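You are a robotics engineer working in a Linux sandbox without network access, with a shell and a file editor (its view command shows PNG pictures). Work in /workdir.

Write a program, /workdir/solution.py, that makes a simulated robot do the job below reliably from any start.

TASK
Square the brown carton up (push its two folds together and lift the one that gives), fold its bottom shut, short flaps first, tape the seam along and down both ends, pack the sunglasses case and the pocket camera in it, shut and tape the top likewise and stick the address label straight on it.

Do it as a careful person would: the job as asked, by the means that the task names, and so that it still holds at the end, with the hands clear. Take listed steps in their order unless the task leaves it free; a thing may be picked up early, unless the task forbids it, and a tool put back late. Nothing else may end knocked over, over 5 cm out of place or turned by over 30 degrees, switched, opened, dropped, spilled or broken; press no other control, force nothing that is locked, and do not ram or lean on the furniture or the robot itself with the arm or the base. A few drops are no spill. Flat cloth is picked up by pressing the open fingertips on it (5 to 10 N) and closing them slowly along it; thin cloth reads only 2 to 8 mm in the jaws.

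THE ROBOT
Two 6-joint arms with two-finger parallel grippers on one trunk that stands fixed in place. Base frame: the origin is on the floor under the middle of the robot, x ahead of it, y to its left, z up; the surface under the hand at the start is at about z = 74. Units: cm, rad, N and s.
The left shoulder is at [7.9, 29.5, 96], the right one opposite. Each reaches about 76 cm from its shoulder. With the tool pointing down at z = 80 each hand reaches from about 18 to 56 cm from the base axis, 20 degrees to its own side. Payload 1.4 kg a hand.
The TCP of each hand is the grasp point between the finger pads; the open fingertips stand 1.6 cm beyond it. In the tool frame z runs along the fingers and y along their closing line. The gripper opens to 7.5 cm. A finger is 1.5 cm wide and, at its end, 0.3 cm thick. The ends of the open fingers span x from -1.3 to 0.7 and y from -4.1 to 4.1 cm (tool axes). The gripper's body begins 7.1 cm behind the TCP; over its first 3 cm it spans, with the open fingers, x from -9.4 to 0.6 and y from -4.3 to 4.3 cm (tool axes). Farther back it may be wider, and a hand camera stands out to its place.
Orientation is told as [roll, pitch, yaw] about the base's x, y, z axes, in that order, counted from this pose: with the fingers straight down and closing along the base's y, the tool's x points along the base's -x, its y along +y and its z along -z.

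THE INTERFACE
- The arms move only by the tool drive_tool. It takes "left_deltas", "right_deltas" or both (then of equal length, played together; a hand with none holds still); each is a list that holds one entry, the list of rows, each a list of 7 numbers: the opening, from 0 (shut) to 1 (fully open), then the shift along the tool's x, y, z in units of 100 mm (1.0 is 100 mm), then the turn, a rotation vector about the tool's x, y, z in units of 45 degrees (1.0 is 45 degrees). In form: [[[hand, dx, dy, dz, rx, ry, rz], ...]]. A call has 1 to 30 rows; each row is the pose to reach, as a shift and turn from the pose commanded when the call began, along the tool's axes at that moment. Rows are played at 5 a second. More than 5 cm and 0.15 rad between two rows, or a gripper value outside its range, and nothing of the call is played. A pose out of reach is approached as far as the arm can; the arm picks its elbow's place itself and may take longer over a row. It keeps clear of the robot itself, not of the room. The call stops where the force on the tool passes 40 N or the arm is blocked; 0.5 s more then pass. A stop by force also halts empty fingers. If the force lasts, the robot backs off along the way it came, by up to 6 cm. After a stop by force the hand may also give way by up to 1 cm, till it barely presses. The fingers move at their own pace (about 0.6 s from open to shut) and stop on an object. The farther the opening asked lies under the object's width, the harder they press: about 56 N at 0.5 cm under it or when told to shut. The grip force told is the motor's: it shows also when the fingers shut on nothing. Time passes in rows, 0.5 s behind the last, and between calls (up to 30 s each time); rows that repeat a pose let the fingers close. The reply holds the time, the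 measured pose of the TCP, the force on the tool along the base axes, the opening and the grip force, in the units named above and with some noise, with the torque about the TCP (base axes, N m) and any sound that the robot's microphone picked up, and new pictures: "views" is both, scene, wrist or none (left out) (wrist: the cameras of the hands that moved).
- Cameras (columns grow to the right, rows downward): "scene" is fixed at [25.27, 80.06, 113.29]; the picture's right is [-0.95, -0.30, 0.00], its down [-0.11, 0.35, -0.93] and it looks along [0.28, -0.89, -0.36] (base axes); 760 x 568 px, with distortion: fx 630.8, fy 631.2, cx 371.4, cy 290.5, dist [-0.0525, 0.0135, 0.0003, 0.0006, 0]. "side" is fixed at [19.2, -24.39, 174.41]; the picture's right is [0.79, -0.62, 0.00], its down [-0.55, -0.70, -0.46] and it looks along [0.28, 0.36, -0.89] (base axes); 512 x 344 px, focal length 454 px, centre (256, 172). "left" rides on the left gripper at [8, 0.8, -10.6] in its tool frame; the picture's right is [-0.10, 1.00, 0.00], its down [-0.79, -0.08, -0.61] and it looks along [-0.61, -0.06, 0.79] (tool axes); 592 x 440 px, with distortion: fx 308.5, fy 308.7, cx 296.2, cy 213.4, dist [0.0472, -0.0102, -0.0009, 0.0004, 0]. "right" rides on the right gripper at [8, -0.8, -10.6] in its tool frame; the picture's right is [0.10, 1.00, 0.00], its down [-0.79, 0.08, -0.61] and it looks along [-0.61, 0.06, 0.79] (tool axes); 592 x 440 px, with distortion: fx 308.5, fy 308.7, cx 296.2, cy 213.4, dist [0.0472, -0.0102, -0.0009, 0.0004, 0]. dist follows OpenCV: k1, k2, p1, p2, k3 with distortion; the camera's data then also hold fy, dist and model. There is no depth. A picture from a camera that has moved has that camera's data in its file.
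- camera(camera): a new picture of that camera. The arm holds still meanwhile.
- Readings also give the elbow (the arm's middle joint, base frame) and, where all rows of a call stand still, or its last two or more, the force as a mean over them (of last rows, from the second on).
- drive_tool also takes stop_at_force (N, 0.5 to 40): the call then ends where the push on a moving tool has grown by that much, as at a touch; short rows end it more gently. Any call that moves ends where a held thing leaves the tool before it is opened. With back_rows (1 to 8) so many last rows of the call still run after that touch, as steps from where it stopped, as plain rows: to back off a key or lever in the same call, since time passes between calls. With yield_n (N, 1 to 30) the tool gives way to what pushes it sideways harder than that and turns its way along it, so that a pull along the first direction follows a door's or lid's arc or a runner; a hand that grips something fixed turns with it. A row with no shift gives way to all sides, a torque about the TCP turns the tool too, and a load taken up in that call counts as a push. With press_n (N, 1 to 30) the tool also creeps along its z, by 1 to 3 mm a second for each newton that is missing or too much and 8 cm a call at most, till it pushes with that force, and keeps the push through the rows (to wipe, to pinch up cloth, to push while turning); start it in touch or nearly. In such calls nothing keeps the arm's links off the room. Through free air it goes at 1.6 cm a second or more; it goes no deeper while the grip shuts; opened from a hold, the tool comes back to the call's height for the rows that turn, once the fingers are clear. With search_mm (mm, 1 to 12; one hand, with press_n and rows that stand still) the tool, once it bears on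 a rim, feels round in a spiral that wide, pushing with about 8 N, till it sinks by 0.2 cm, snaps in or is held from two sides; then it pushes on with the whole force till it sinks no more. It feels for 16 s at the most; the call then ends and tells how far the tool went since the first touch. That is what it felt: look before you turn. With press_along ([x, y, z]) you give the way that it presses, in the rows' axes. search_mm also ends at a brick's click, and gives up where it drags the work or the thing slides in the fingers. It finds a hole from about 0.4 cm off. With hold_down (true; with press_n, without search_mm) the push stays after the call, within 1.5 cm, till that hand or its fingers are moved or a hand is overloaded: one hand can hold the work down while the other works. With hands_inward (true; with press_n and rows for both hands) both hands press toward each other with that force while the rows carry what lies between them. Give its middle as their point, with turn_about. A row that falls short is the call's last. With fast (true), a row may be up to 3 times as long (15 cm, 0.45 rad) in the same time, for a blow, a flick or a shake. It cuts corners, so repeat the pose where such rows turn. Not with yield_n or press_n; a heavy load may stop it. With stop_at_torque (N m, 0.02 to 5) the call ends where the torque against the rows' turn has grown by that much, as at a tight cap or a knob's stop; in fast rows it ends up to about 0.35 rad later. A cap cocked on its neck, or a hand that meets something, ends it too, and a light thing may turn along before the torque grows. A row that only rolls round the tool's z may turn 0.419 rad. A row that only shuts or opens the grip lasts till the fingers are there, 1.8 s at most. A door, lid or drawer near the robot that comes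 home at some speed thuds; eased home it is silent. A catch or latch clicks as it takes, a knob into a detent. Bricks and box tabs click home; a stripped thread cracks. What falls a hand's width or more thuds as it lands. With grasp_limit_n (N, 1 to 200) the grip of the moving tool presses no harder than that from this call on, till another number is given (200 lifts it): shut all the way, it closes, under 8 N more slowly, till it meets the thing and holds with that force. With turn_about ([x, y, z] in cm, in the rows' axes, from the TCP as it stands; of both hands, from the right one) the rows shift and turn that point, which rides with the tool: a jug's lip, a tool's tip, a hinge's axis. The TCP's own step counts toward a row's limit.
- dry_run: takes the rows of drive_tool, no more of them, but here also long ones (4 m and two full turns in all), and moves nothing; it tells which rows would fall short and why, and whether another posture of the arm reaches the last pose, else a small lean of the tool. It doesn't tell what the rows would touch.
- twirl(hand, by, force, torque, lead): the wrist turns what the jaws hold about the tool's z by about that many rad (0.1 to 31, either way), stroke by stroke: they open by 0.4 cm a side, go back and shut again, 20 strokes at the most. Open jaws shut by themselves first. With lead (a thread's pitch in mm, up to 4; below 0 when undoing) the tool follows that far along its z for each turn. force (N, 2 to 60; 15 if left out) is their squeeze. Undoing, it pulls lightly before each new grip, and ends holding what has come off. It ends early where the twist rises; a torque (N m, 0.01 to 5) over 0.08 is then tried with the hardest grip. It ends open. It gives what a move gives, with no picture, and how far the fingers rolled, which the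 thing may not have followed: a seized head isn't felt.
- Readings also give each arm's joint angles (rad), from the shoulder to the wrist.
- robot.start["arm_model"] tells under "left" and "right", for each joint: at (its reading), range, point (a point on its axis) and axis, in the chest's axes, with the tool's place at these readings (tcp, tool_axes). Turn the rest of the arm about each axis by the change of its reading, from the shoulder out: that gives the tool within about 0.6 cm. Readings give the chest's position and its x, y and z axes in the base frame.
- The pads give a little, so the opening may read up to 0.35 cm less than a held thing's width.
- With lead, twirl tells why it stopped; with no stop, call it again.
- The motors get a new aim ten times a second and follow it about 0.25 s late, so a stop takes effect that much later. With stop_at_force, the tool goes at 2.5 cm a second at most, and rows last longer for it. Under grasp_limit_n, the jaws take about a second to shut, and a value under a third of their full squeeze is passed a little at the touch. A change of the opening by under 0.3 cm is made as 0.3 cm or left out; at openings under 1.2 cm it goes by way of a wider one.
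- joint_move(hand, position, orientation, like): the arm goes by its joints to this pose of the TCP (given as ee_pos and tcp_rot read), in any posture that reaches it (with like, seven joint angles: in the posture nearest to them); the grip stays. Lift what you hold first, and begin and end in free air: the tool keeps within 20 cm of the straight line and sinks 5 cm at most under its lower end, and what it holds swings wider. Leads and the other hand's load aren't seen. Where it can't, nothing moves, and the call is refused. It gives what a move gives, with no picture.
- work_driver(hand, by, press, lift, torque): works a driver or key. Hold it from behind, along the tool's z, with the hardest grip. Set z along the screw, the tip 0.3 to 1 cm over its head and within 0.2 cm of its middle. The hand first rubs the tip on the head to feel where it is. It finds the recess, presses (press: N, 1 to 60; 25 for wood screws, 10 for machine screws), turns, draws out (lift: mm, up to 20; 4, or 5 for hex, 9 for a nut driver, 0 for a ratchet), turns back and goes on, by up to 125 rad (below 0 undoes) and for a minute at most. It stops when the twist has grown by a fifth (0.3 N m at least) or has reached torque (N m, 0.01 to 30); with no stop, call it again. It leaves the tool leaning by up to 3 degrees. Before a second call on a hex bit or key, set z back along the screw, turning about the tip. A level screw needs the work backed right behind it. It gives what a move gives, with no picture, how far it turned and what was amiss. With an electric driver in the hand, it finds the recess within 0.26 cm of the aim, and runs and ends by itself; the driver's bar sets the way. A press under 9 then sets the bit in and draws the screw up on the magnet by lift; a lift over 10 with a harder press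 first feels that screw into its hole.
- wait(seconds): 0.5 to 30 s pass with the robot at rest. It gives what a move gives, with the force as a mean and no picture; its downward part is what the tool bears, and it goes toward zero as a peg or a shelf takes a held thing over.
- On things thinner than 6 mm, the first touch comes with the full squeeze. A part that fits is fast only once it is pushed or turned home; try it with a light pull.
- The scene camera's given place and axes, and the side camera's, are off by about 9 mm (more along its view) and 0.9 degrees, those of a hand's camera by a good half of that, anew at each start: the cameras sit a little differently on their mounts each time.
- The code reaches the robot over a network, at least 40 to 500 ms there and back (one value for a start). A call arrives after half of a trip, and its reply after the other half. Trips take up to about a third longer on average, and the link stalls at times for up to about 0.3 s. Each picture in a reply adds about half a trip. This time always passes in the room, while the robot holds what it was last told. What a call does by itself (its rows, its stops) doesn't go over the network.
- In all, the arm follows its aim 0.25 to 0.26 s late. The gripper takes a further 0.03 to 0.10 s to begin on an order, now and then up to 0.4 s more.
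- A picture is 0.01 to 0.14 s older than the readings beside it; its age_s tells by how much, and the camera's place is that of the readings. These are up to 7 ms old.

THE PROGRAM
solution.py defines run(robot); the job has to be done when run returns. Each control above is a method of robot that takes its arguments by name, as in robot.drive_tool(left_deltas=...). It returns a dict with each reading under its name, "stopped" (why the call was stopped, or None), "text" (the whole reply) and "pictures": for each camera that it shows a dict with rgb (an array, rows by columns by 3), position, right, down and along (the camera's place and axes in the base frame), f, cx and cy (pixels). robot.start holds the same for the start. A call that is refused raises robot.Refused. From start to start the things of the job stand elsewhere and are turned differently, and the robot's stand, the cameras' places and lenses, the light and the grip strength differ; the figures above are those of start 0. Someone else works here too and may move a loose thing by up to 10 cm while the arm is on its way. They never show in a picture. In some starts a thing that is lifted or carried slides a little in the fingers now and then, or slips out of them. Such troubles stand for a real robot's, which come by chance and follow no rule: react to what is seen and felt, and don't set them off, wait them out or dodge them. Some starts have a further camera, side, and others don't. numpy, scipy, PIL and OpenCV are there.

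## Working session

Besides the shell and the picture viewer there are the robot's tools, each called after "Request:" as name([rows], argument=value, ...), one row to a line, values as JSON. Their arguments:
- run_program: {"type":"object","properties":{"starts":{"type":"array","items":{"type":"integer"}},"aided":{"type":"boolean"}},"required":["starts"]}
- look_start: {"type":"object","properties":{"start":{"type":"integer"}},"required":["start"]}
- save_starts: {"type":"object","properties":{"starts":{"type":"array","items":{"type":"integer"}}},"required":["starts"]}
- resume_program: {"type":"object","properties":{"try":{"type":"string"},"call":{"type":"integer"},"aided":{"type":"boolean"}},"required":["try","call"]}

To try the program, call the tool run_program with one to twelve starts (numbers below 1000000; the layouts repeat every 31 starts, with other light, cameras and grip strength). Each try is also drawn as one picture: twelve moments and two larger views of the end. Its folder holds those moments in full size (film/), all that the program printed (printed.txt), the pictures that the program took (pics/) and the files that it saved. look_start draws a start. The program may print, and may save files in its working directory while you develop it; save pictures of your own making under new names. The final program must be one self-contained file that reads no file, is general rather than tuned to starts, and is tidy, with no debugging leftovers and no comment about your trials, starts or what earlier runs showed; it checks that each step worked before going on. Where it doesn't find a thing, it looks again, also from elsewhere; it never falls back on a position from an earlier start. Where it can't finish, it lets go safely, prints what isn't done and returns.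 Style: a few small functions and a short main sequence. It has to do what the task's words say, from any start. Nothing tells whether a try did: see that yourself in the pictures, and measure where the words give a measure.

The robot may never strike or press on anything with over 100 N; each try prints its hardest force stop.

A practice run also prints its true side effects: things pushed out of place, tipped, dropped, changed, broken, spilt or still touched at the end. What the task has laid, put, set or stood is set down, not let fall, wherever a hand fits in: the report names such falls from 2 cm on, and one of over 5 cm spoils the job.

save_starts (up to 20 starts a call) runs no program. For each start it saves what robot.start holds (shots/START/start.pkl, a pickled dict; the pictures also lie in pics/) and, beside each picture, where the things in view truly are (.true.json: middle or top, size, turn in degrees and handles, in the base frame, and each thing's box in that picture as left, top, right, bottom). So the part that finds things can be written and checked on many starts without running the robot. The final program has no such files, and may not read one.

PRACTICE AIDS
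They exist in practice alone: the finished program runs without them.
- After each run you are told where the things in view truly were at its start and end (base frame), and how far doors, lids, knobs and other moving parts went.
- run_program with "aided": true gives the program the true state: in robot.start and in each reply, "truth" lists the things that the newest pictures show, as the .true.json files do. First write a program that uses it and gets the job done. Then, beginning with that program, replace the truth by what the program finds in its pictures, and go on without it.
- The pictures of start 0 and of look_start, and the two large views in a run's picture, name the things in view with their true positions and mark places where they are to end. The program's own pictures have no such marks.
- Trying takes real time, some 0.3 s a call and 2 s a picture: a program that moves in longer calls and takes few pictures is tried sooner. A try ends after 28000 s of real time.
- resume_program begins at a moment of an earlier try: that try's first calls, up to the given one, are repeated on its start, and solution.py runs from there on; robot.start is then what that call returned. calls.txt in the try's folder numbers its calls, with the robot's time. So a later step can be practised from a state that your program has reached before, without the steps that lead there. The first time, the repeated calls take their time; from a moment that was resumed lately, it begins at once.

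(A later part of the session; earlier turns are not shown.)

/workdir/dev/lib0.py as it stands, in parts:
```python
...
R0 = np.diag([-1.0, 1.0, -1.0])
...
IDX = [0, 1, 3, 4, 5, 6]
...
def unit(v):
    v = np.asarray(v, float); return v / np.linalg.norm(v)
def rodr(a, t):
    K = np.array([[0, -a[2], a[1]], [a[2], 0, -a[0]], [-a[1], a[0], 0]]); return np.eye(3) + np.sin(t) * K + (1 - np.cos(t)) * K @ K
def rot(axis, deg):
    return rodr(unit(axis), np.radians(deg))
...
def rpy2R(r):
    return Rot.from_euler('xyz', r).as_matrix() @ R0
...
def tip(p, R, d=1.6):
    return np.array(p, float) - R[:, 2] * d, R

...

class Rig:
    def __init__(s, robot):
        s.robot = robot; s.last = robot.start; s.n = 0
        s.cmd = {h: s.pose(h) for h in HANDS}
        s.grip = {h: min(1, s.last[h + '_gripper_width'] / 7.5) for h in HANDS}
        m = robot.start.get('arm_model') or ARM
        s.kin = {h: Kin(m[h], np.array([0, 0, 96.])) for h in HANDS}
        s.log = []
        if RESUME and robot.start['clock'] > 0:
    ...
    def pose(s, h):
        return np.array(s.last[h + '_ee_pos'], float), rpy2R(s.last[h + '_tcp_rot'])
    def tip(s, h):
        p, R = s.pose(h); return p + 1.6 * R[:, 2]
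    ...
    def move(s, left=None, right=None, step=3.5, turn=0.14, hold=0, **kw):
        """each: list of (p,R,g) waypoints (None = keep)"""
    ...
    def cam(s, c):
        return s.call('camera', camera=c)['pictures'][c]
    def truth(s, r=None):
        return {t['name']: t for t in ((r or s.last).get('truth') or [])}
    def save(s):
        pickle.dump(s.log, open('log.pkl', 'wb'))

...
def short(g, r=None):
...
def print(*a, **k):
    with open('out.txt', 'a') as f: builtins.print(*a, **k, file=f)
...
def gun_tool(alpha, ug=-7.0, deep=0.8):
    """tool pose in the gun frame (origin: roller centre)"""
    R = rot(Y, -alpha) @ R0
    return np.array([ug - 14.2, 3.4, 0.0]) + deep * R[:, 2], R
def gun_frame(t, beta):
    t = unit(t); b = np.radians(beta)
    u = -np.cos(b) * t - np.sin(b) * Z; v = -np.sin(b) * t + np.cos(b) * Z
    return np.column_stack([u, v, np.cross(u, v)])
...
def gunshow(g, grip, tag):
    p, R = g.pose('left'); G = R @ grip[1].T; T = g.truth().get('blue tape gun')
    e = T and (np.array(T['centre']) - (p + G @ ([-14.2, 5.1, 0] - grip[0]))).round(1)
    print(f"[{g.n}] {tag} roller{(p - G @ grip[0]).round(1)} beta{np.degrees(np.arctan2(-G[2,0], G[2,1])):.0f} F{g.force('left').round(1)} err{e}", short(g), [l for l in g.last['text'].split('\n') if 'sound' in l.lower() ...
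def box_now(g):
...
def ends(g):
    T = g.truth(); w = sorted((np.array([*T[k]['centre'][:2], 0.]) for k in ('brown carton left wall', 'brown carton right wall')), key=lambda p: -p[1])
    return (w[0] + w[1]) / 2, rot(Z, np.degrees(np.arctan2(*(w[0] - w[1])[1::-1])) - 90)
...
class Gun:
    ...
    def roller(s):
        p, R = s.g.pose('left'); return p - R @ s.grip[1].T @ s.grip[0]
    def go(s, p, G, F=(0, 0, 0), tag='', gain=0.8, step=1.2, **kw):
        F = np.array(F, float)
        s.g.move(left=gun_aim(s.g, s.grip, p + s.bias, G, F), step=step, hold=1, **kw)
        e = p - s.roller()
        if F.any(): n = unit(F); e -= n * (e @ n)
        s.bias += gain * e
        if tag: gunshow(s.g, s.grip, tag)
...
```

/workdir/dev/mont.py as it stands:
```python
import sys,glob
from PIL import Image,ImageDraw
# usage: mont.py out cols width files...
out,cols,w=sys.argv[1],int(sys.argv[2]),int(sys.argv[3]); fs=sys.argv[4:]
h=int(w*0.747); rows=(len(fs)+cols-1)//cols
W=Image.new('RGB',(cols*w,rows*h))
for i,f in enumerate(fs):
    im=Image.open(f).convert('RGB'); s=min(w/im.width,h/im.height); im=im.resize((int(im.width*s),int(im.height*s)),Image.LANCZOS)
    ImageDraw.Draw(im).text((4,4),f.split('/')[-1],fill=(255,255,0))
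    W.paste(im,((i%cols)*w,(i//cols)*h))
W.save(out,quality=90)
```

Request:
resume_program(try="034_start15", call=108, aided=true)

```text
start 15: the program ran to its end; ended at 237 s after 16 calls; force stops 0; side effects: parcel gun is still touched; picture: runs/035_start15/film.png
truly, at the start (base frame, cm): brown carton middle [42.8, 9.9, 74.2], turned -93.0 degrees; sunglasses case middle [49.8, -32.9, 77.1], turned -105.0 degrees; brown carton inside top [38.3, 10.2, 81.3], turned -93.0 degrees; pocket camera middle [41.8, -30.8, 76.9], turned -105.0 degrees; address label middle [61.2, -35.8, 82.7], turned -105.0 degrees; brown carton left bottom flap middle [34.7, 13.3, 74.8], turned to 0.0 degrees (shut 90.0, open 0.0); brown carton front bottom flap middle [34.1, 10.4, 74.2], turned to 0.0 degrees (shut 90.0, open 0.0); brown carton left wall middle [42.9, 12.9, 74.8], turned to 2.0 degrees (shut 90.0, open 0.0); brown carton back bottom flap middle [33.5, -3.6, 75.1], turned to 0.0 degrees (shut 90.0, open 0.0); brown carton back wall middle [42.1, -4.0, 75.1], turned to 178.0 degrees (shut 90.0, open 0.0); brown carton right bottom flap middle [33.7, -6.6, 74.4], turned to -0.0 degrees (shut 90.0, open 0.0); brown carton left top flap middle [51.2, 12.5, 74.8], turned to 0.0 degrees (shut 90.0, open 0.0); brown carton right wall middle [41.9, -7.1, 74.4], turned to 2.0 degrees (shut 90.0, open 0.0); brown carton front top flap middle [51.4, 9.5, 74.2], turned to 0.0 degrees (shut 90.0, open 0.0); brown carton back top flap middle [50.7, -4.5, 75.1], turned to 0.0 degrees (shut 90.0, open 0.0); blue tape gun middle [45.5, 31.2, 78.1], turned 4.0 degrees
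truly, at the end (base frame, cm): brown carton middle [32.2, 0.0, 86.1], turned -86.0 degrees; sunglasses case middle [49.8, -32.9, 77.1], turned -105.0 degrees; brown carton inside top [39.3, 0.5, 90.6], turned -86.0 degrees; pocket camera middle [41.8, -30.8, 76.9], turned -105.0 degrees; address label middle [61.2, -35.8, 82.7], turned -105.0 degrees; blue tape gun middle [38.4, 26.4, 113.3], turned -83.0 degrees; brown carton right bottom flap middle [40.0, -6.2, 90.8], turned to 90.1 degrees (shut 90.0, open 0.0); brown carton back bottom flap middle [43.0, 0.4, 91.2], turned to 90.4 degrees (shut 90.0, open 0.0); brown carton right wall middle [40.2, -9.8, 86.1], turned to 88.3 degrees (shut 90.0, open 0.0); brown carton front bottom flap middle [35.7, 0.3, 91.2], turned to 90.3 degrees (shut 90.0, open 0.0); brown carton back wall middle [46.5, 0.7, 86.1], turned to 91.7 degrees (shut 90.0, open 0.0); brown carton left bottom flap middle [38.8, 6.9, 90.8], turned to 90.2 degrees (shut 90.0, open 0.0); brown carton left wall middle [38.6, 10.5, 86.1], turned to 88.3 degrees (shut 90.0, open 0.0); brown carton back top flap middle [46.5, 0.7, 77.5], turned to 1.0 degrees (shut 90.0, open 0.0); brown carton front top flap middle [32.3, 0.0, 77.5], turned to 1.4 degrees (shut 90.0, open 0.0); brown carton left top flap middle [38.6, 10.4, 77.9], turned to 1.2 degrees (shut 90.0, open 0.0)
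truly, parts that move: brown carton left bottom flap turns from 90 (shut) to 0 (open) degrees: 0 at the start, 0 to 90.2 on the way, 90.2 at the end; brown carton front bottom flap turns from 90 (shut) to 0 (open) degrees: 0 at the start, 0 to 90.3 on the way, 90.3 at the end; brown carton left wall turns from 90 (shut) to 0 (open) degrees: 2 at the start, 2 to 88.3 on the way, 88.3 at the end; brown carton back bottom flap turns from 90 (shut) to 0 (open) degrees: 0 at the start, 0 to 90.4 on the way, 90.4 at the end; brown carton back wall turns from 90 (shut) to 0 (open) degrees: 178 at the start, 91.7 to 178 on the way, 91.7 at the end; brown carton right bottom flap turns from 90 (shut) to 0 (open) degrees: -0 at the start, -0 to 90.1 on the way, 90.1 at the end; brown carton left top flap turns from 90 (shut) to 0 (open) degrees: 0 at the start, 0 to 1.2 on the way, 1.2 at the end; brown carton right wall turns from 90 (shut) to 0 (open) degrees: 2 at the start, 2 to 88.3 on the way, 88.3 at the end
```

```bash
cd /workdir && dev/o | cut -c1-600; python3 dev/mont.py tmp/a.jpg 2 700 $(ls runs/035*/pics/*.png | sort | tail -4)
```

```text
/workdir/runs/035_start15
[109] b30 roller[39.6 10.2 91.6] beta31 F[ 0.4 -0.4 -1.9] err[-0.  -0.3  0.5] C[33.5, 0.7, 86.1] yaw-85.0 tilt90 bbf=90 btf=10 fbf=90 ftf=-8 lbf=90 lw=88 rbf=90 ['heard: rip']
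[110] edge roller[39.8 11.9 91.8] beta30 F[-0.9 -1.4 -4.3] err[-0.  -0.1  0.4] C[33.5, 0.7, 86.1] yaw-85.0 tilt90 bbf=90 btf=10 fbf=90 ftf=-8 lbf=90 lw=88 rbf=90 
[111] over roller[40.1 13.2 91.7] beta30 F[ 0.   0.2 -3.9] err[-0.  -0.2  0.5] C[33.5, 0.7, 86.1] yaw-85.0 tilt90 bbf=90 btf=10 fbf=90 ftf=-8 lbf=90 lw=88 rbf=90 
[112] over roller[39.7 13.  90.2] beta30 F[ 0.3 -0.7 -3. ] err[-0.  -0.1  0.5] C[33.5, 0.7, 86.1] yaw-85.0 tilt90 bbf=90 btf=10 fbf=90 ftf=-8 lbf=90 lw=88 rbf=90 
[113] dz-1 roller[40.1 12.7 90.3] beta30 F[-1.   6.5 -3.4] err[-0.   0.1  0.3] C[33.5, 0.7, 86.1] yaw-85.0 tilt90 bbf=90 btf=10 fbf=90 ftf=-8 lbf=90 lw=88 rbf=90 ['heard: rip']
[114] dz-2.5 roller[40.  12.7 88.8] beta31 F[-0.8  5.1 -3.9] err[-0.   0.1  0.4] C[33.5, 0.7, 86.1] yaw-85.0 tilt90 bbf=90 btf=10 fbf=90 ftf=-8 lbf=90 lw=88 rbf=90 
[115] dz-4 roller[39.8 12.6 86.9] beta31 F[-0.4  4.  -3.5] err[-0.   0.1  0.4] C[33.5, 0.6, 86.1] yaw-85.0 tilt90 bbf=90 btf=10 fbf=90 ftf=-8 lbf=90 lw=88 rbf=90 ['heard: rip']
[116] dz-5.5 roller[39.7 12.7 85.4] beta31 F[-0.4  3.6 -2.4] err[0.1 0.1 0.4] C[33.5, 0.6, 86.1] yaw-85.0 tilt90 bbf=90 btf=10 fbf=90 ftf=-8 lbf=90 lw=88 rbf=90 ['heard: rip']
[117] off roller[38.9 14.  85.1] beta30 F[-1.  -0.6 -3.7] err[-0.1 -0.2  0.4] C[33.5, 0.7, 86.1] yaw-85.0 tilt90 bbf=90 btf=10 fbf=90 ftf=-8 lbf=90 lw=88 rbf=90 
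[118] off roller[38.9 17.8 87.8] beta30 F[ 0.2  0.1 -4.6] err[-0.  -0.1  0.4] C[33.5, 0.7, 86.1] yaw-85.0 tilt90 bbf=90 btf=10 fbf=90 ftf=-8 lbf=90 lw=88 rbf=90 
[120] off roller[39.2 19.9 99.4] beta45 F[-1.9 -0.3 -6.1] err[-0.1  0.   0.3] C[33.5, 0.7, 86.1] yaw-85.0 tilt90 bbf=90 btf=10 fbf=90 ftf=-8 lbf=90 lw=88 rbf=90 ['heard: snap']
[121] released | L[40.1 32. 116. ] F[-1. 1. -5.] | R[41.3 -7.9 98.8] F[1. -0. 0.] c[39.4  0.3 86.1] yaw-86.0 tilt90 bbf=90 btf=1 fbf=90 ftf=1 lbf=90 lw=88 rbf=90
dict_keys(['stopped', 'text', 'clock', 'left_ee_pos', 'left_tcp_rot', 'left_contact_force', 'left_torque', 'left_gripper_width', 'left_grip_force', 'left_joint angles', 'left_elbow', 'right_ee_pos', 'right_tcp_rot', 'right_contact_force', 'right_torque', 'right_gripper_width', 'right_grip_force', 'right_joint angles', 'right_elbow', "right joints allow a turn about the tool's z of", 'chest position', 'chest axes', 'truth', 'pictures'])
```

View /workdir/tmp/a.jpg

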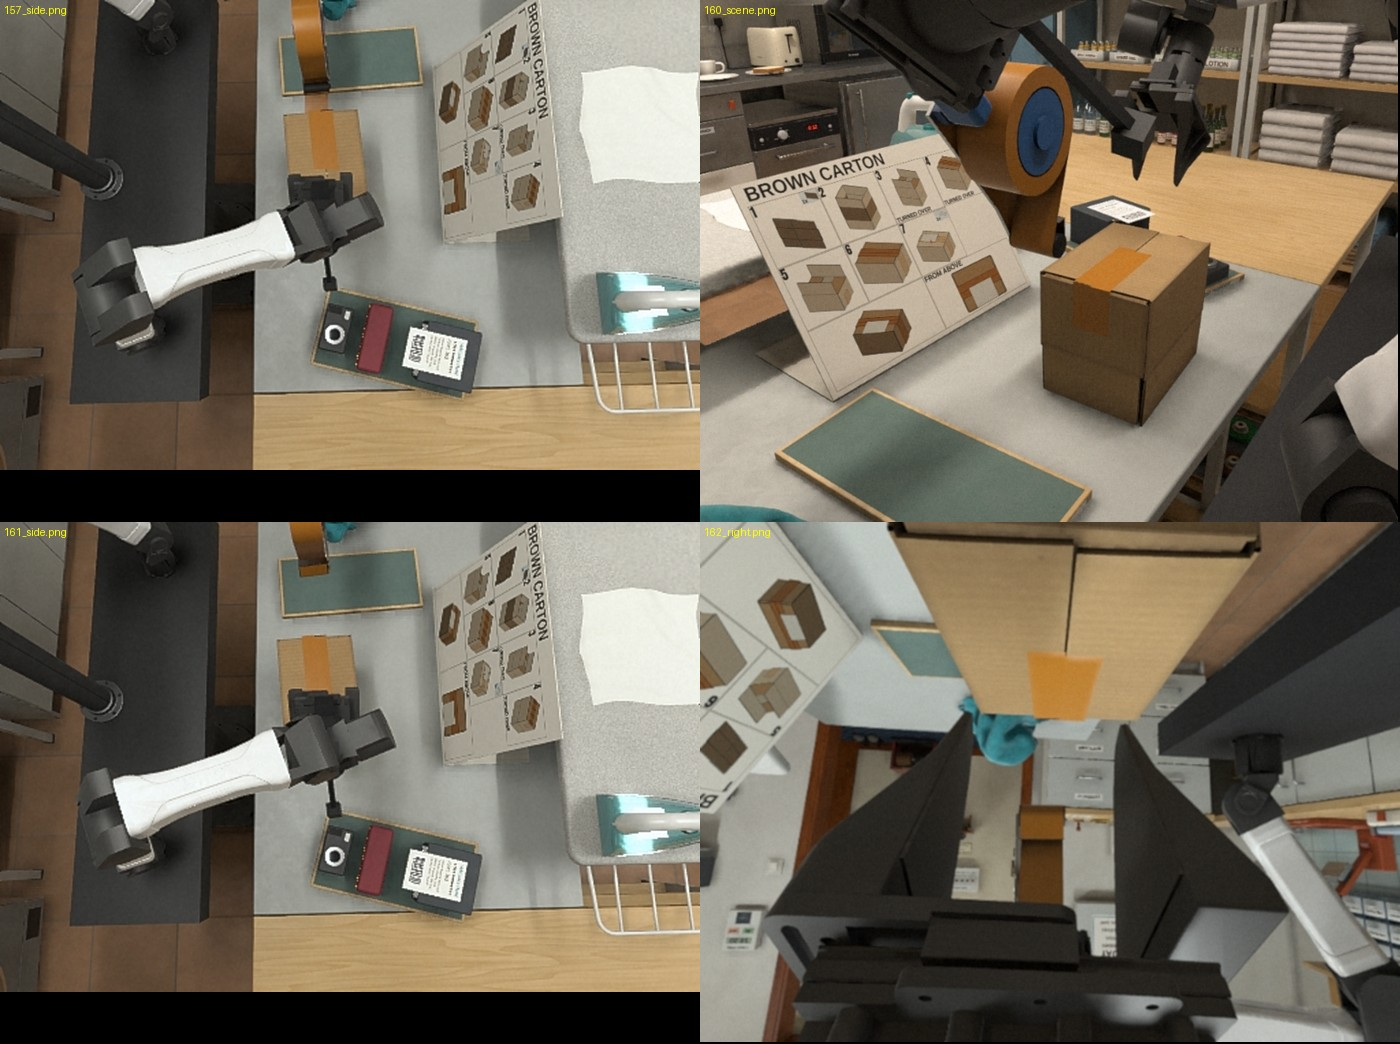

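```bash
cd /workdir
python3 - <<'E'
from PIL import Image
a=Image.open('/workdir/runs/035_start15/pics/160_scene.png').crop((350,225,570,400)).resize((880,700),Image.LANCZOS)
b=Image.open('/workdir/runs/035_start15/pics/157_side.png').crop((190,30,290,140)).resize((636,700),Image.LANCZOS)
c=Image.new('RGB',(1516,700)); c.paste(a,(0,0)); c.paste(b,(880,0)); c.save('/workdir/tmp/a.jpg',quality=90)
E
```

```text
(no output)
```

View /workdir/tmp/a.jpg

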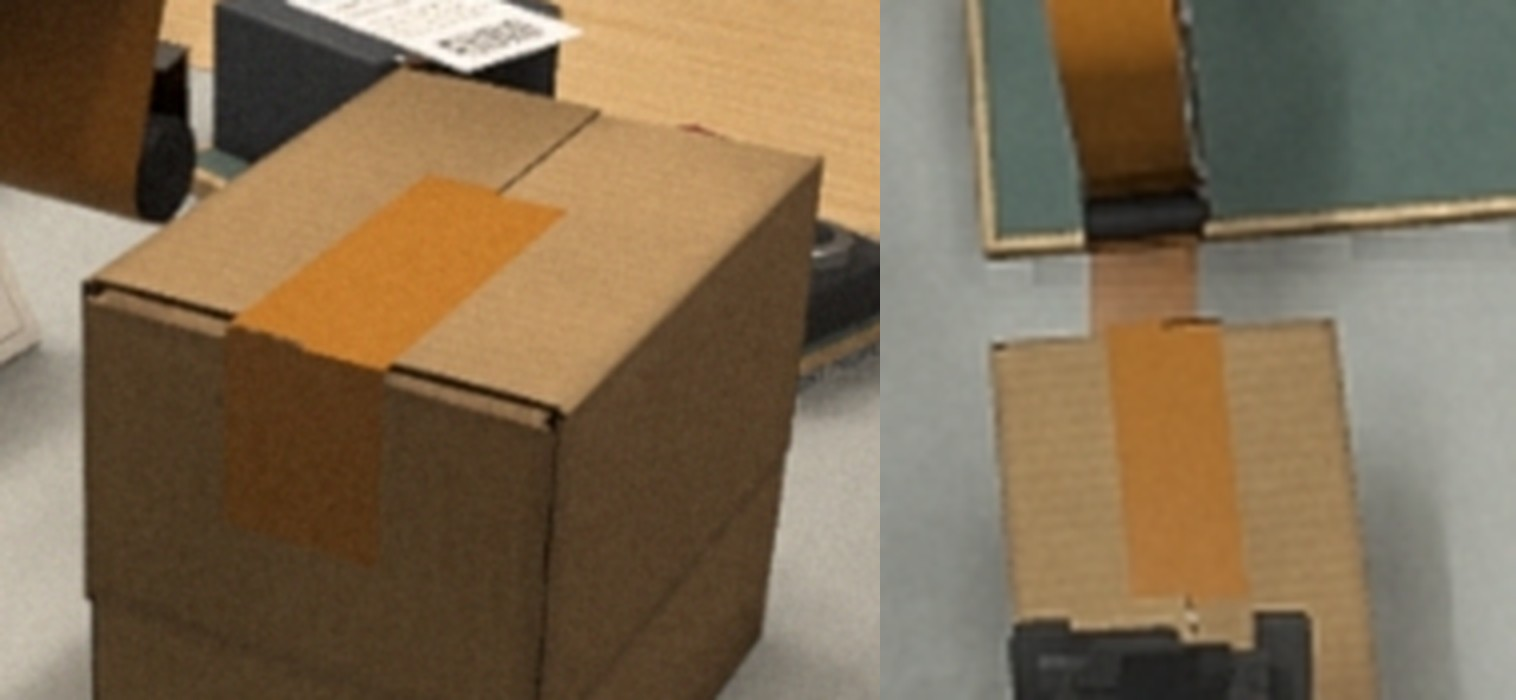

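```bash
cd /workdir
python3 - <<'E'
s=open('/workdir/dev/lib0.py').read()
s=s.replace('''err{e}", short(g), [l for''','''err{e}", brief(g), [l for''')
s+='''def brief(g):
    T = g.truth(); c, Q = ends(g)
    return f"c{c[:2].round(1)} yaw{np.degrees(np.arctan2(Q[1, 0], Q[0, 0])):.0f} " + ' '.join(x for x in short(g).split() if x[:3] in ('bbf', 'fbf', 'btf', 'ftf'))
'''
open('/workdir/dev/lib0.py','w').write(s)
E
cat > dev/e8.py <<'E'
def run(robot):
    g = Rig(robot)
    p, R = gun_tool(25); grip = (p, R @ rot(Z, 180)); gun = Gun(g, grip)
    c, Q = ends(g); t = Q[:, 1]; x = Q[:, 0]; H = 91.55 - 0.5
    for b in (38, 46, 54, 62):
        gun.go(c + 11.3 * t + (H - 5) * Z, gun_frame(t, b), -4 * t, f'b{b}')
    G = gun_frame(t, 45); gun.bias *= 0
    gun.go(c + 14 * t + (H - 4) * Z, G, tag='off'); g.cam('side')
    gun.go(c + 14 * t + (H + 5) * Z, G, tag='off', step=2)
    g.move(right=[tip(c + Q @ [0, -9, 99], g.pose('right')[1]), tip(c + Q @ [-2, -28, 101], g.pose('right')[1])])
    c, Q = ends(g); t = Q[:, 1]; x = Q[:, 0]; H = 91.55 - 0.2
    gun.go(c - 8 * t + 2.6 * x + (H + 4) * Z, G, step=3); gun.go(c - 8 * t + 2.6 * x + (H + 2.5) * Z, G)
    for off in (2.6, 2.0, 1.5, 1.0):
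        gun.go(c - 8 * t + off * x + (H + 1.15) * Z, G, -5 * Z, f'off{off}'); gun.go(c - 6.5 * t + off * x + (H + 1.15) * Z, G, -5 * Z, 'roll')
        gun.go(c - 8 * t + (off - 0.5) * x + (H + 2.5) * Z, G)
        if 'rip' in g.log[-2][1]['text'] + g.log[-3][1]['text']: break
    g.cam('side')
    G = gun_frame(t, 75)
    gun.go(c - 2 * t + (H + 3) * Z, G, tag='b75'); gun.go(c - 2 * t + (H + 1.15) * Z, G, -5 * Z, 'touch')
    gun.go(c - 3.5 * t + (H + 1.15) * Z, G, -5 * Z, 'back'); gun.go(c - 5 * t + (H + 1.15) * Z, G, -5 * Z, 'back')
    gun.go(c - 5 * t + (H + 4) * Z, G, tag='up'); gun.go(c + 15 * t + (H + 8) * Z, gun_frame(t, 45), tag='away', step=3); g.cam('side')
E
dev/mk e8.py 035 116 && dev/dry 035 116
```

```text
call 124 right UNREACHABLE 3.89 [ 41.  -28.1 102.2] [-0.17  0.37  1.26  1.54  0.86 -1.89]
dry done 146
```

```bash
cd /workdir && sed -i "s/tip(c + Q @ \[-2, -28, 101\], g.pose('right')\[1\])/tip(c + Q @ [-4, -26, 99], side_pose(Q, -1, 35, 30))/" dev/e8.py && dev/mk e8.py 035 116 && dev/dry 035 116
```

```text
dry done 146
```

Request:
resume_program(try="035_start15", call=116, aided=true)

```text
start 15: the program ran to its end; ended at 267 s after 21 calls; force stops 0; side effects: parcel gun is still touched; picture: runs/036_start15/film.png
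truly, at the start (base frame, cm): brown carton middle [42.8, 9.9, 74.2], turned -93.0 degrees; sunglasses case middle [49.8, -32.9, 77.1], turned -105.0 degrees; brown carton inside top [38.3, 10.2, 81.3], turned -93.0 degrees; pocket camera middle [41.8, -30.8, 76.9], turned -105.0 degrees; address label middle [61.2, -35.8, 82.7], turned -105.0 degrees; brown carton left bottom flap middle [34.7, 13.3, 74.8], turned to 0.0 degrees (shut 90.0, open 0.0); brown carton front bottom flap middle [34.1, 10.4, 74.2], turned to 0.0 degrees (shut 90.0, open 0.0); brown carton left wall middle [42.9, 12.9, 74.8], turned to 2.0 degrees (shut 90.0, open 0.0); brown carton back bottom flap middle [33.5, -3.6, 75.1], turned to 0.0 degrees (shut 90.0, open 0.0); brown carton back wall middle [42.1, -4.0, 75.1], turned to 178.0 degrees (shut 90.0, open 0.0); brown carton right bottom flap middle [33.7, -6.6, 74.4], turned to -0.0 degrees (shut 90.0, open 0.0); brown carton left top flap middle [51.2, 12.5, 74.8], turned to 0.0 degrees (shut 90.0, open 0.0); brown carton right wall middle [41.9, -7.1, 74.4], turned to 2.0 degrees (shut 90.0, open 0.0); brown carton front top flap middle [51.4, 9.5, 74.2], turned to 0.0 degrees (shut 90.0, open 0.0); brown carton back top flap middle [50.7, -4.5, 75.1], turned to 0.0 degrees (shut 90.0, open 0.0); blue tape gun middle [45.5, 31.2, 78.1], turned 4.0 degrees
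truly, at the end (base frame, cm): brown carton middle [32.2, 0.0, 86.1], turned -86.0 degrees; sunglasses case middle [49.8, -32.9, 77.1], turned -105.0 degrees; brown carton inside top [39.3, 0.5, 90.6], turned -86.0 degrees; pocket camera middle [41.8, -30.8, 76.9], turned -105.0 degrees; address label middle [61.2, -35.8, 82.7], turned -105.0 degrees; blue tape gun middle [37.3, 21.7, 113.1], turned -85.0 degrees; brown carton right wall middle [40.1, -9.9, 86.1], turned to 88.3 degrees (shut 90.0, open 0.0); brown carton right bottom flap middle [39.9, -6.3, 90.8], turned to 90.0 degrees (shut 90.0, open 0.0); brown carton right top flap middle [40.1, -9.9, 77.9], turned to -0.0 degrees (shut 90.0, open 0.0); brown carton front bottom flap middle [35.7, 0.2, 91.2], turned to 90.3 degrees (shut 90.0, open 0.0); brown carton back bottom flap middle [43.0, 0.4, 91.2], turned to 90.3 degrees (shut 90.0, open 0.0); lost property board middle [54.2, -34.0, 74.6], turned -105.0 degrees; brown carton back wall middle [46.5, 0.6, 86.1], turned to 91.7 degrees (shut 90.0, open 0.0); brown carton left bottom flap middle [38.8, 6.9, 90.8], turned to 90.0 degrees (shut 90.0, open 0.0); label feeder middle [63.7, -36.5, 78.9], turned -105.0 degrees; brown carton front top flap middle [32.2, 0.0, 77.5], turned to 1.3 degrees (shut 90.0, open 0.0)
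truly, parts that move: brown carton left bottom flap turns from 90 (shut) to 0 (open) degrees: 0 at the start, 0 to 146 on the way, 90 at the end; brown carton front bottom flap turns from 90 (shut) to 0 (open) degrees: 0 at the start, -1.8 to 90.4 on the way, 90.3 at the end; brown carton left wall turns from 90 (shut) to 0 (open) degrees: 2 at the start, 2 to 135 on the way, 88.3 at the end; brown carton back bottom flap turns from 90 (shut) to 0 (open) degrees: 0 at the start, -1.6 to 90.4 on the way, 90.3 at the end; brown carton back wall turns from 90 (shut) to 0 (open) degrees: 178 at the start, 45 to 178 on the way, 91.7 at the end; brown carton right bottom flap turns from 90 (shut) to 0 (open) degrees: -0 at the start, -0 to 145.9 on the way, 90 at the end; brown carton left top flap turns from 90 (shut) to 0 (open) degrees: 0 at the start, 0 to 2.1 on the way, 1.2 at the end; brown carton right wall turns from 90 (shut) to 0 (open) degrees: 2 at the start, 2 to 135 on the way, 88.3 at the end
```

```bash
cd /workdir && dev/o | cut -c1-300; python3 - <<'E'
from PIL import Image
import glob
f=sorted(glob.glob('/workdir/runs/036*/pics/*side.png'))[-3:]
c=Image.new('RGB',(1200,600))
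for i,p in enumerate(f): c.paste(Image.open(p).crop((180,20,300,200)).resize((400,600),Image.LANCZOS),(400*i,0))
c.save('/workdir/tmp/a.jpg',quality=88)
E
```

```text
/workdir/runs/036_start15
[117] b38 roller[40.  12.7 86.1] beta39 F[ 0.8  4.5 -5.4] err[0.  0.1 0.3] c[40.6  1. ] yaw5 bbf=90 btf=10 fbf=90 ftf=-8 
[118] b46 roller[40.2 12.7 86.4] beta46 F[ 1.   4.6 -3. ] err[-0.   0.1  0.1] c[40.6  1. ] yaw5 bbf=90 btf=10 fbf=90 ftf=-8 
[119] b54 roller[40.3 13.  86.7] beta54 F[-0.9  6.7 -4.4] err[-0.   0.2  0.1] c[40.6  1. ] yaw5 bbf=90 btf=10 fbf=90 ftf=-8 ['heard: snap']
[120] b62 roller[40.5 13.3 86.7] beta62 F[-0.6  5.6 -3.5] err[-0.   0.2 -0. ] c[40.6  1. ] yaw5 bbf=90 btf=10 fbf=90 ftf=-8 
[121] off roller[39.9 15.1 87.7] beta45 F[ 0.3  0.5 -3.5] err[-0.1 -0.2  0.3] c[40.6  1. ] yaw5 bbf=90 btf=10 fbf=90 ftf=-8 
[123] off roller[39.5 15.  95.9] beta45 F[-0.4 -0.1 -6. ] err[-0.2 -0.2  0.2] c[40.6  1. ] yaw5 bbf=90 btf=10 fbf=90 ftf=-8 
[127] off2.6 roller[42.4 -7.3 92.1] beta45 F[ 0.5 -0.7  2.3] err[-0.1 -0.3  0.2] c[39.4  0.2] yaw4 bbf=90 fbf=90 
[128] roll roller[42.4 -6.5 92.1] beta44 F[-0.2 -0.9  0.6] err[-0.3 -0.5  0.3] c[39.4  0.2] yaw4 bbf=90 fbf=90 
[131] b75 roller[39.4 -1.5 93.8] beta74 F[-1.1  1.1 -4.7] err[-0.1 -0.4 -0.2] c[39.4  0.2] yaw4 bbf=90 fbf=90 ftf=1 
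[132] touch roller[39.4 -1.5 92.6] beta75 F[ 0.9 -1.1  2.3] err[-0.  -0.4 -0.1] c[39.4  0.2] yaw4 bbf=90 fbf=90 ftf=1 ['heard: rip']
[133] back roller[39.9 -3.1 92.6] beta74 F[-0.5  1.4  0.7] err[-0.1 -0.3 -0.1] c[39.4  0.2] yaw4 bbf=90 fbf=90 ftf=1 ['heard: rip']
[134] back roller[39.9 -4.6 92.6] beta75 F[-0.1  2.   0. ] err[-0.  -0.4 -0.1] c[39.4  0.2] yaw4 bbf=90 fbf=90 ftf=1 ['heard: rip']
[135] up roller[39.6 -5.2 95.4] beta74 F[ 1.6 -3.1 -2.5] err[-0.2 -0.6 -0.3] c[39.4  0.2] yaw4 bbf=90 fbf=90 ftf=1 
[136] away roller[38.1 15.3 99.2] beta45 F[ 0.6 -0.3 -3.5] err[-0.2 -0.1  0.2] c[39.4  0.2] yaw4 bbf=90 fbf=90 ftf=1 ['heard: snap']
```

View /workdir/tmp/a.jpg

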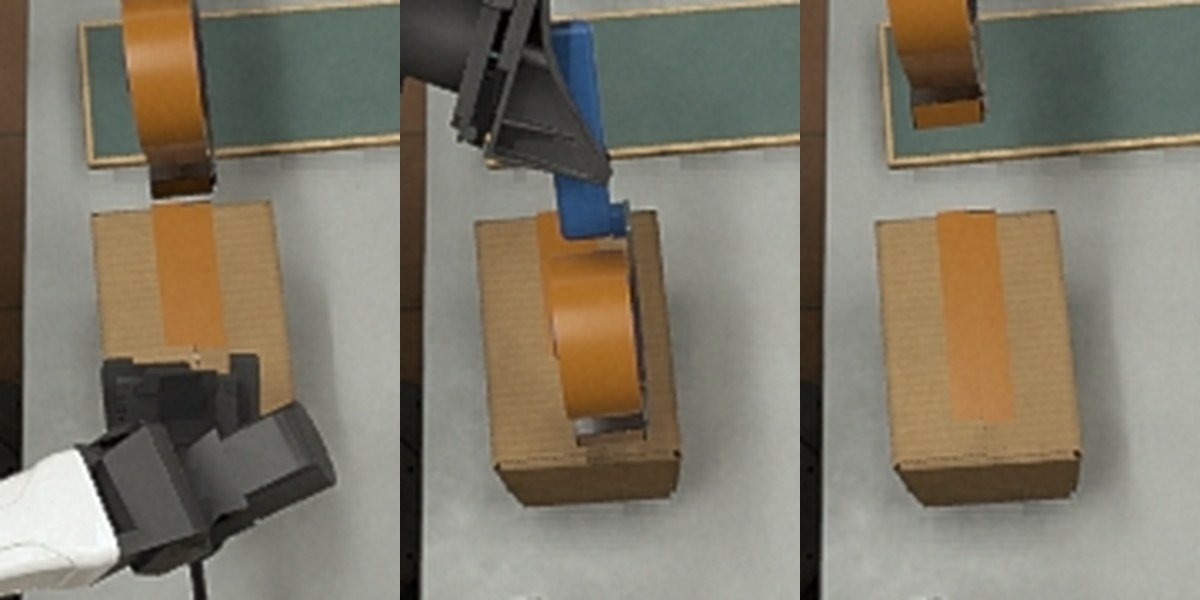

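```bash
cd /workdir
cat > dev/col.py <<'E'
import numpy as np, json, glob, pickle
exec(open('/workdir/dev/lib0.py').read().split('class Rig')[0])
SG = {'left': 1, 'right': -1}
LO = np.array([-2.583, -1.536, 0.035, -1.536, 0.035, -2.059]); HI = np.array([3.019, 2.059, 3.054, 1.536, 3.107, 2.059])
def ik(h, p, R):
    s = SG[h]; W = p + R @ [-4.4, 0, -16.6] - [6, 30 * s, 96]
    az = np.arctan2(W[1], W[0]); M = rodr(Z, -az) @ R @ R0
    pit = np.arctan2(M[0, 2], M[2, 2]); b = -np.arcsin(np.clip(M[1, 2], -1, 1)); c = np.arctan2(M[1, 0], M[1, 1])
    r = np.hypot(W[0], W[1]) - 2 + 7.4 * np.sin(pit); z = W[2] + 7.4 * np.cos(pit)
    cb = (r * r + z * z - 26.4 ** 2 - 25.23 ** 2) / (2 * 26.4 * 25.23); e = np.arccos(np.clip(cb, -1, 1))
    q2 = np.arctan2(r, z) - np.arctan2(25.23 * np.sin(e), 26.4 + 25.23 * np.cos(e)); q3 = e + 0.2402
    q = np.array([-s * az, q2, q3, pit + np.pi - q2 - q3, s * b + np.pi / 2, s * c])
    m = min(np.minimum(q - LO, HI - q).min(), (51.63 - np.hypot(r, z)) / 10)
    return q, m
def seg(a, b, r, n):
    return np.c_[np.linspace(a, b, n), np.full(n, r)]
def hand(s, w):
    o = [seg([-4.45, 0, -10], [-4.45, 0, -19], 3.0, 4), seg([1, 0.8 * s, -10], [8, 0.8 * s, -11], 0.8, 5), [[8.4, 0.8 * s, -11.2, 1.8]]]
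    for y in (-1, 1):
        yy = y * max(3.0, 1.3 + w / 2)
        o += [seg([-8, yy, -7], [-0.8, yy, -7], 1.7, 4), seg([-0.35, y * (w / 2 + 0.15), 1.1], [-0.5, y * (w / 2 + 0.7), -5], 0.7, 6), seg([-0.9, y * (w / 2 + 0.2), 0.8], [-8.4, y * (w / 2 + 0.7), -5.4], 0.7, 8)]
    return np.vstack(o + [seg([-8, 0, -7], [-0.8, 0, -7], 1.7, 4)])
def put(S, p, R): return np.c_[S[:, :3] @ R.T + p, S[:, 3]]
_H = {}
def arm(h, p, R, w=0.0):
    s = SG[h]; q, m = ik(h, p, R); A = rodr(Z, -s * q[0]); o = np.array([6, 30 * s, 96.])
    d = lambda a: A @ [np.sin(a), 0, np.cos(a)]
    sh = o + 2 * A[:, 0]; el = sh + 26.4 * d(q[1]); j4 = el + 25.23 * d(q[1] + q[2] - 0.2402); pit = q[1] + q[2] + q[3]; W = j4 + 7.4 * d(pit)
    k = j4 - 22 * d(q[1] + q[2])
    if (s, w) not in _H: _H[s, w] = hand(s, w)
    return np.vstack([put(_H[s, w], p, R), seg(sh, el, 3.8, 7), seg(k, j4, 3.3, 8), seg(W + 4 * d(pit - np.pi / 2), W + 8 * d(pit - np.pi / 2), 3.2, 2), [[*(j4 + 4 * d(pit - np.pi / 2) + 2 * d(pit)), 3.0]]]), m
GUN = np.vstack([seg([0, 0, -1.5], [0, 0, 1.5], 1.3, 3), seg([-1, 1.8, -1.7], [-1, 1.8, 1.7], 1.1, 3), seg([-2, 0.5, -2.2], [-6, 2, -2.2], 1.0, 3), seg([-18.5, 3.4, 0], [-28.3, 3.4, 0], 1.8, 6), [[-10.1, 6.1, 0, 2.9]]] +
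                [[[-10.1 + 3.7 * np.cos(a), 6.1 + 3.7 * np.sin(a), w, 1.7]] for a in np.arange(0, 6.28, 0.6) for w in (-1.3, 1.3)])
def gap(A, B):
    return (np.linalg.norm(A[:, None, :3] - B[None, :, :3], axis=2) - A[:, None, 3] - B[None, :, 3]).min()
def box_gap(A, c, Q, half):
    d = np.abs((A[:, :3] - c) @ Q) - half
    return (np.linalg.norm(np.maximum(d, 0), axis=1) + np.minimum(d.max(1), 0) - A[:, 3]).min()
def gun_frame(t, beta):
    t = unit(t); b = np.radians(beta); u = -np.cos(b) * t - np.sin(b) * Z; v = -np.sin(b) * t + np.cos(b) * Z
    return np.column_stack([u, v, np.cross(u, v)])
def gun_tool(alpha, ug=-7.0, deep=0.8):
    R = rot(Y, -alpha) @ R0
    return np.array([ug - 14.2, 3.4, 0.0]) + deep * R[:, 2], R @ rot(Z, 180)
def layout(n):
    T = {}
    for f in glob.glob(f'/workdir/shots/{n}/pics/*.true.json'):
        for t in json.load(open(f))['things']: T[t['name']] = t
    return T
E
python3 - <<'E'
exec(open('/workdir/dev/col.py').read())
for n in (0,5,9,17):
    s=pickle.load(open(f'/workdir/shots/{n}/start.pkl','rb'))
    for h in SG:
        q,m=ik(h,np.array(s[h+'_ee_pos']),rpy2R(s[h+'_tcp_rot'])); print(n,h,q-np.array(s[h+'_joint angles'])[IDX],round(m,2),s['chest position'])
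f=open('/workdir/runs/034_start15/replies.pkl','rb')
for i in range(6):
    n,s=pickle.load(f)
for h in SG:
    q,m=ik(h,np.array(s[h+'_ee_pos']),rpy2R(s[h+'_tcp_rot'])); print(n,h,q-np.array(s[h+'_joint angles'])[IDX],round(m,2))
for n in range(31):
    T=layout(n); c=T['brown carton']; g=T.get('blue tape gun',{}); 
    print(n,c['centre'][:2],c['yaw']+90,'gun',g.get('centre',[0,0])[:2],g.get('yaw'),*[(k[:3],T[k]['centre'][:2]) for k in ('pocket camera','sunglasses case','address label') if k in T],T.get('sunglasses case',{}).get('yaw'))
E
```

```text
0 left [-0.  0.  0. -0.  0.  0.] 0.25 [-0.0, -0.02, 96.0]
0 right [ 0.  0.  0. -0. -0.  0.] 0.27 [-0.0, -0.02, 96.0]
5 left [-0.  0.  0. -0. -0. -0.] 0.07 [-0.01, 0.01, 96.0]
5 right [ 0. -0. -0. -0.  0.  0.] 0.16 [-0.01, 0.01, 96.0]
9 left [ 0. -0.  0. -0. -0.  0.] 0.24 [-0.0, 0.01, 95.99]
9 right [-0. -0.  0. -0. -0. -0.] 0.27 [-0.0, 0.01, 95.99]
17 left [-0. -0.  0. -0. -0.  0.] 0.22 [0.01, -0.01, 95.99]
17 right [ 0. -0.  0. -0. -0.  0.] 0.28 [0.01, -0.01, 95.99]
100 left [-0.  0.  0. -0.  0. -0.] 0.78
100 right [ 0.  0.  0. -0.  0.  0.] 0.75
0 [47.4, 25.4] 0.0 gun [51.2, 46.6] 6.0 ('poc', [72.4, -13.2]) ('sun', [64.2, -14.2]) ('add', [52.5, -15.5]) 96.0
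1 [46.2, 15.2] 7.0 gun [0, 0] None ('poc', [29.3, -24.1]) ('sun', [37.5, -25.2]) ('add', [49.2, -26.7]) -98.0
2 [42.5, 11.4] 18.0 gun [0, 0] None ('poc', [33.2, -29.4]) ('sun', [41.4, -30.4]) ('add', [53.1, -31.9]) -97.0
3 [42.8, 20.1] -9.0 gun [45.5, 41.0] 0.0 ('poc', [35.3, -20.1]) ('sun', [43.6, -20.8]) ('add', [55.3, -21.7]) -95.0
4 [48.3, 29.8] 6.0 gun [51.6, 52.3] -3.0 ('poc', [39.6, -11.0]) ('sun', [47.9, -11.4]) ('add', [59.7, -11.9]) -92.0
5 [46.2, 18.1] -9.0 gun [0, 0] None ('poc', [56.9, -15.8]) ('sun', [48.9, -18.1]) ('add', [37.6, -21.4]) 106.0Traceback (most recent call last):
  File "<stdin>", line 12, in <module>
KeyError: 'brown carton'
```

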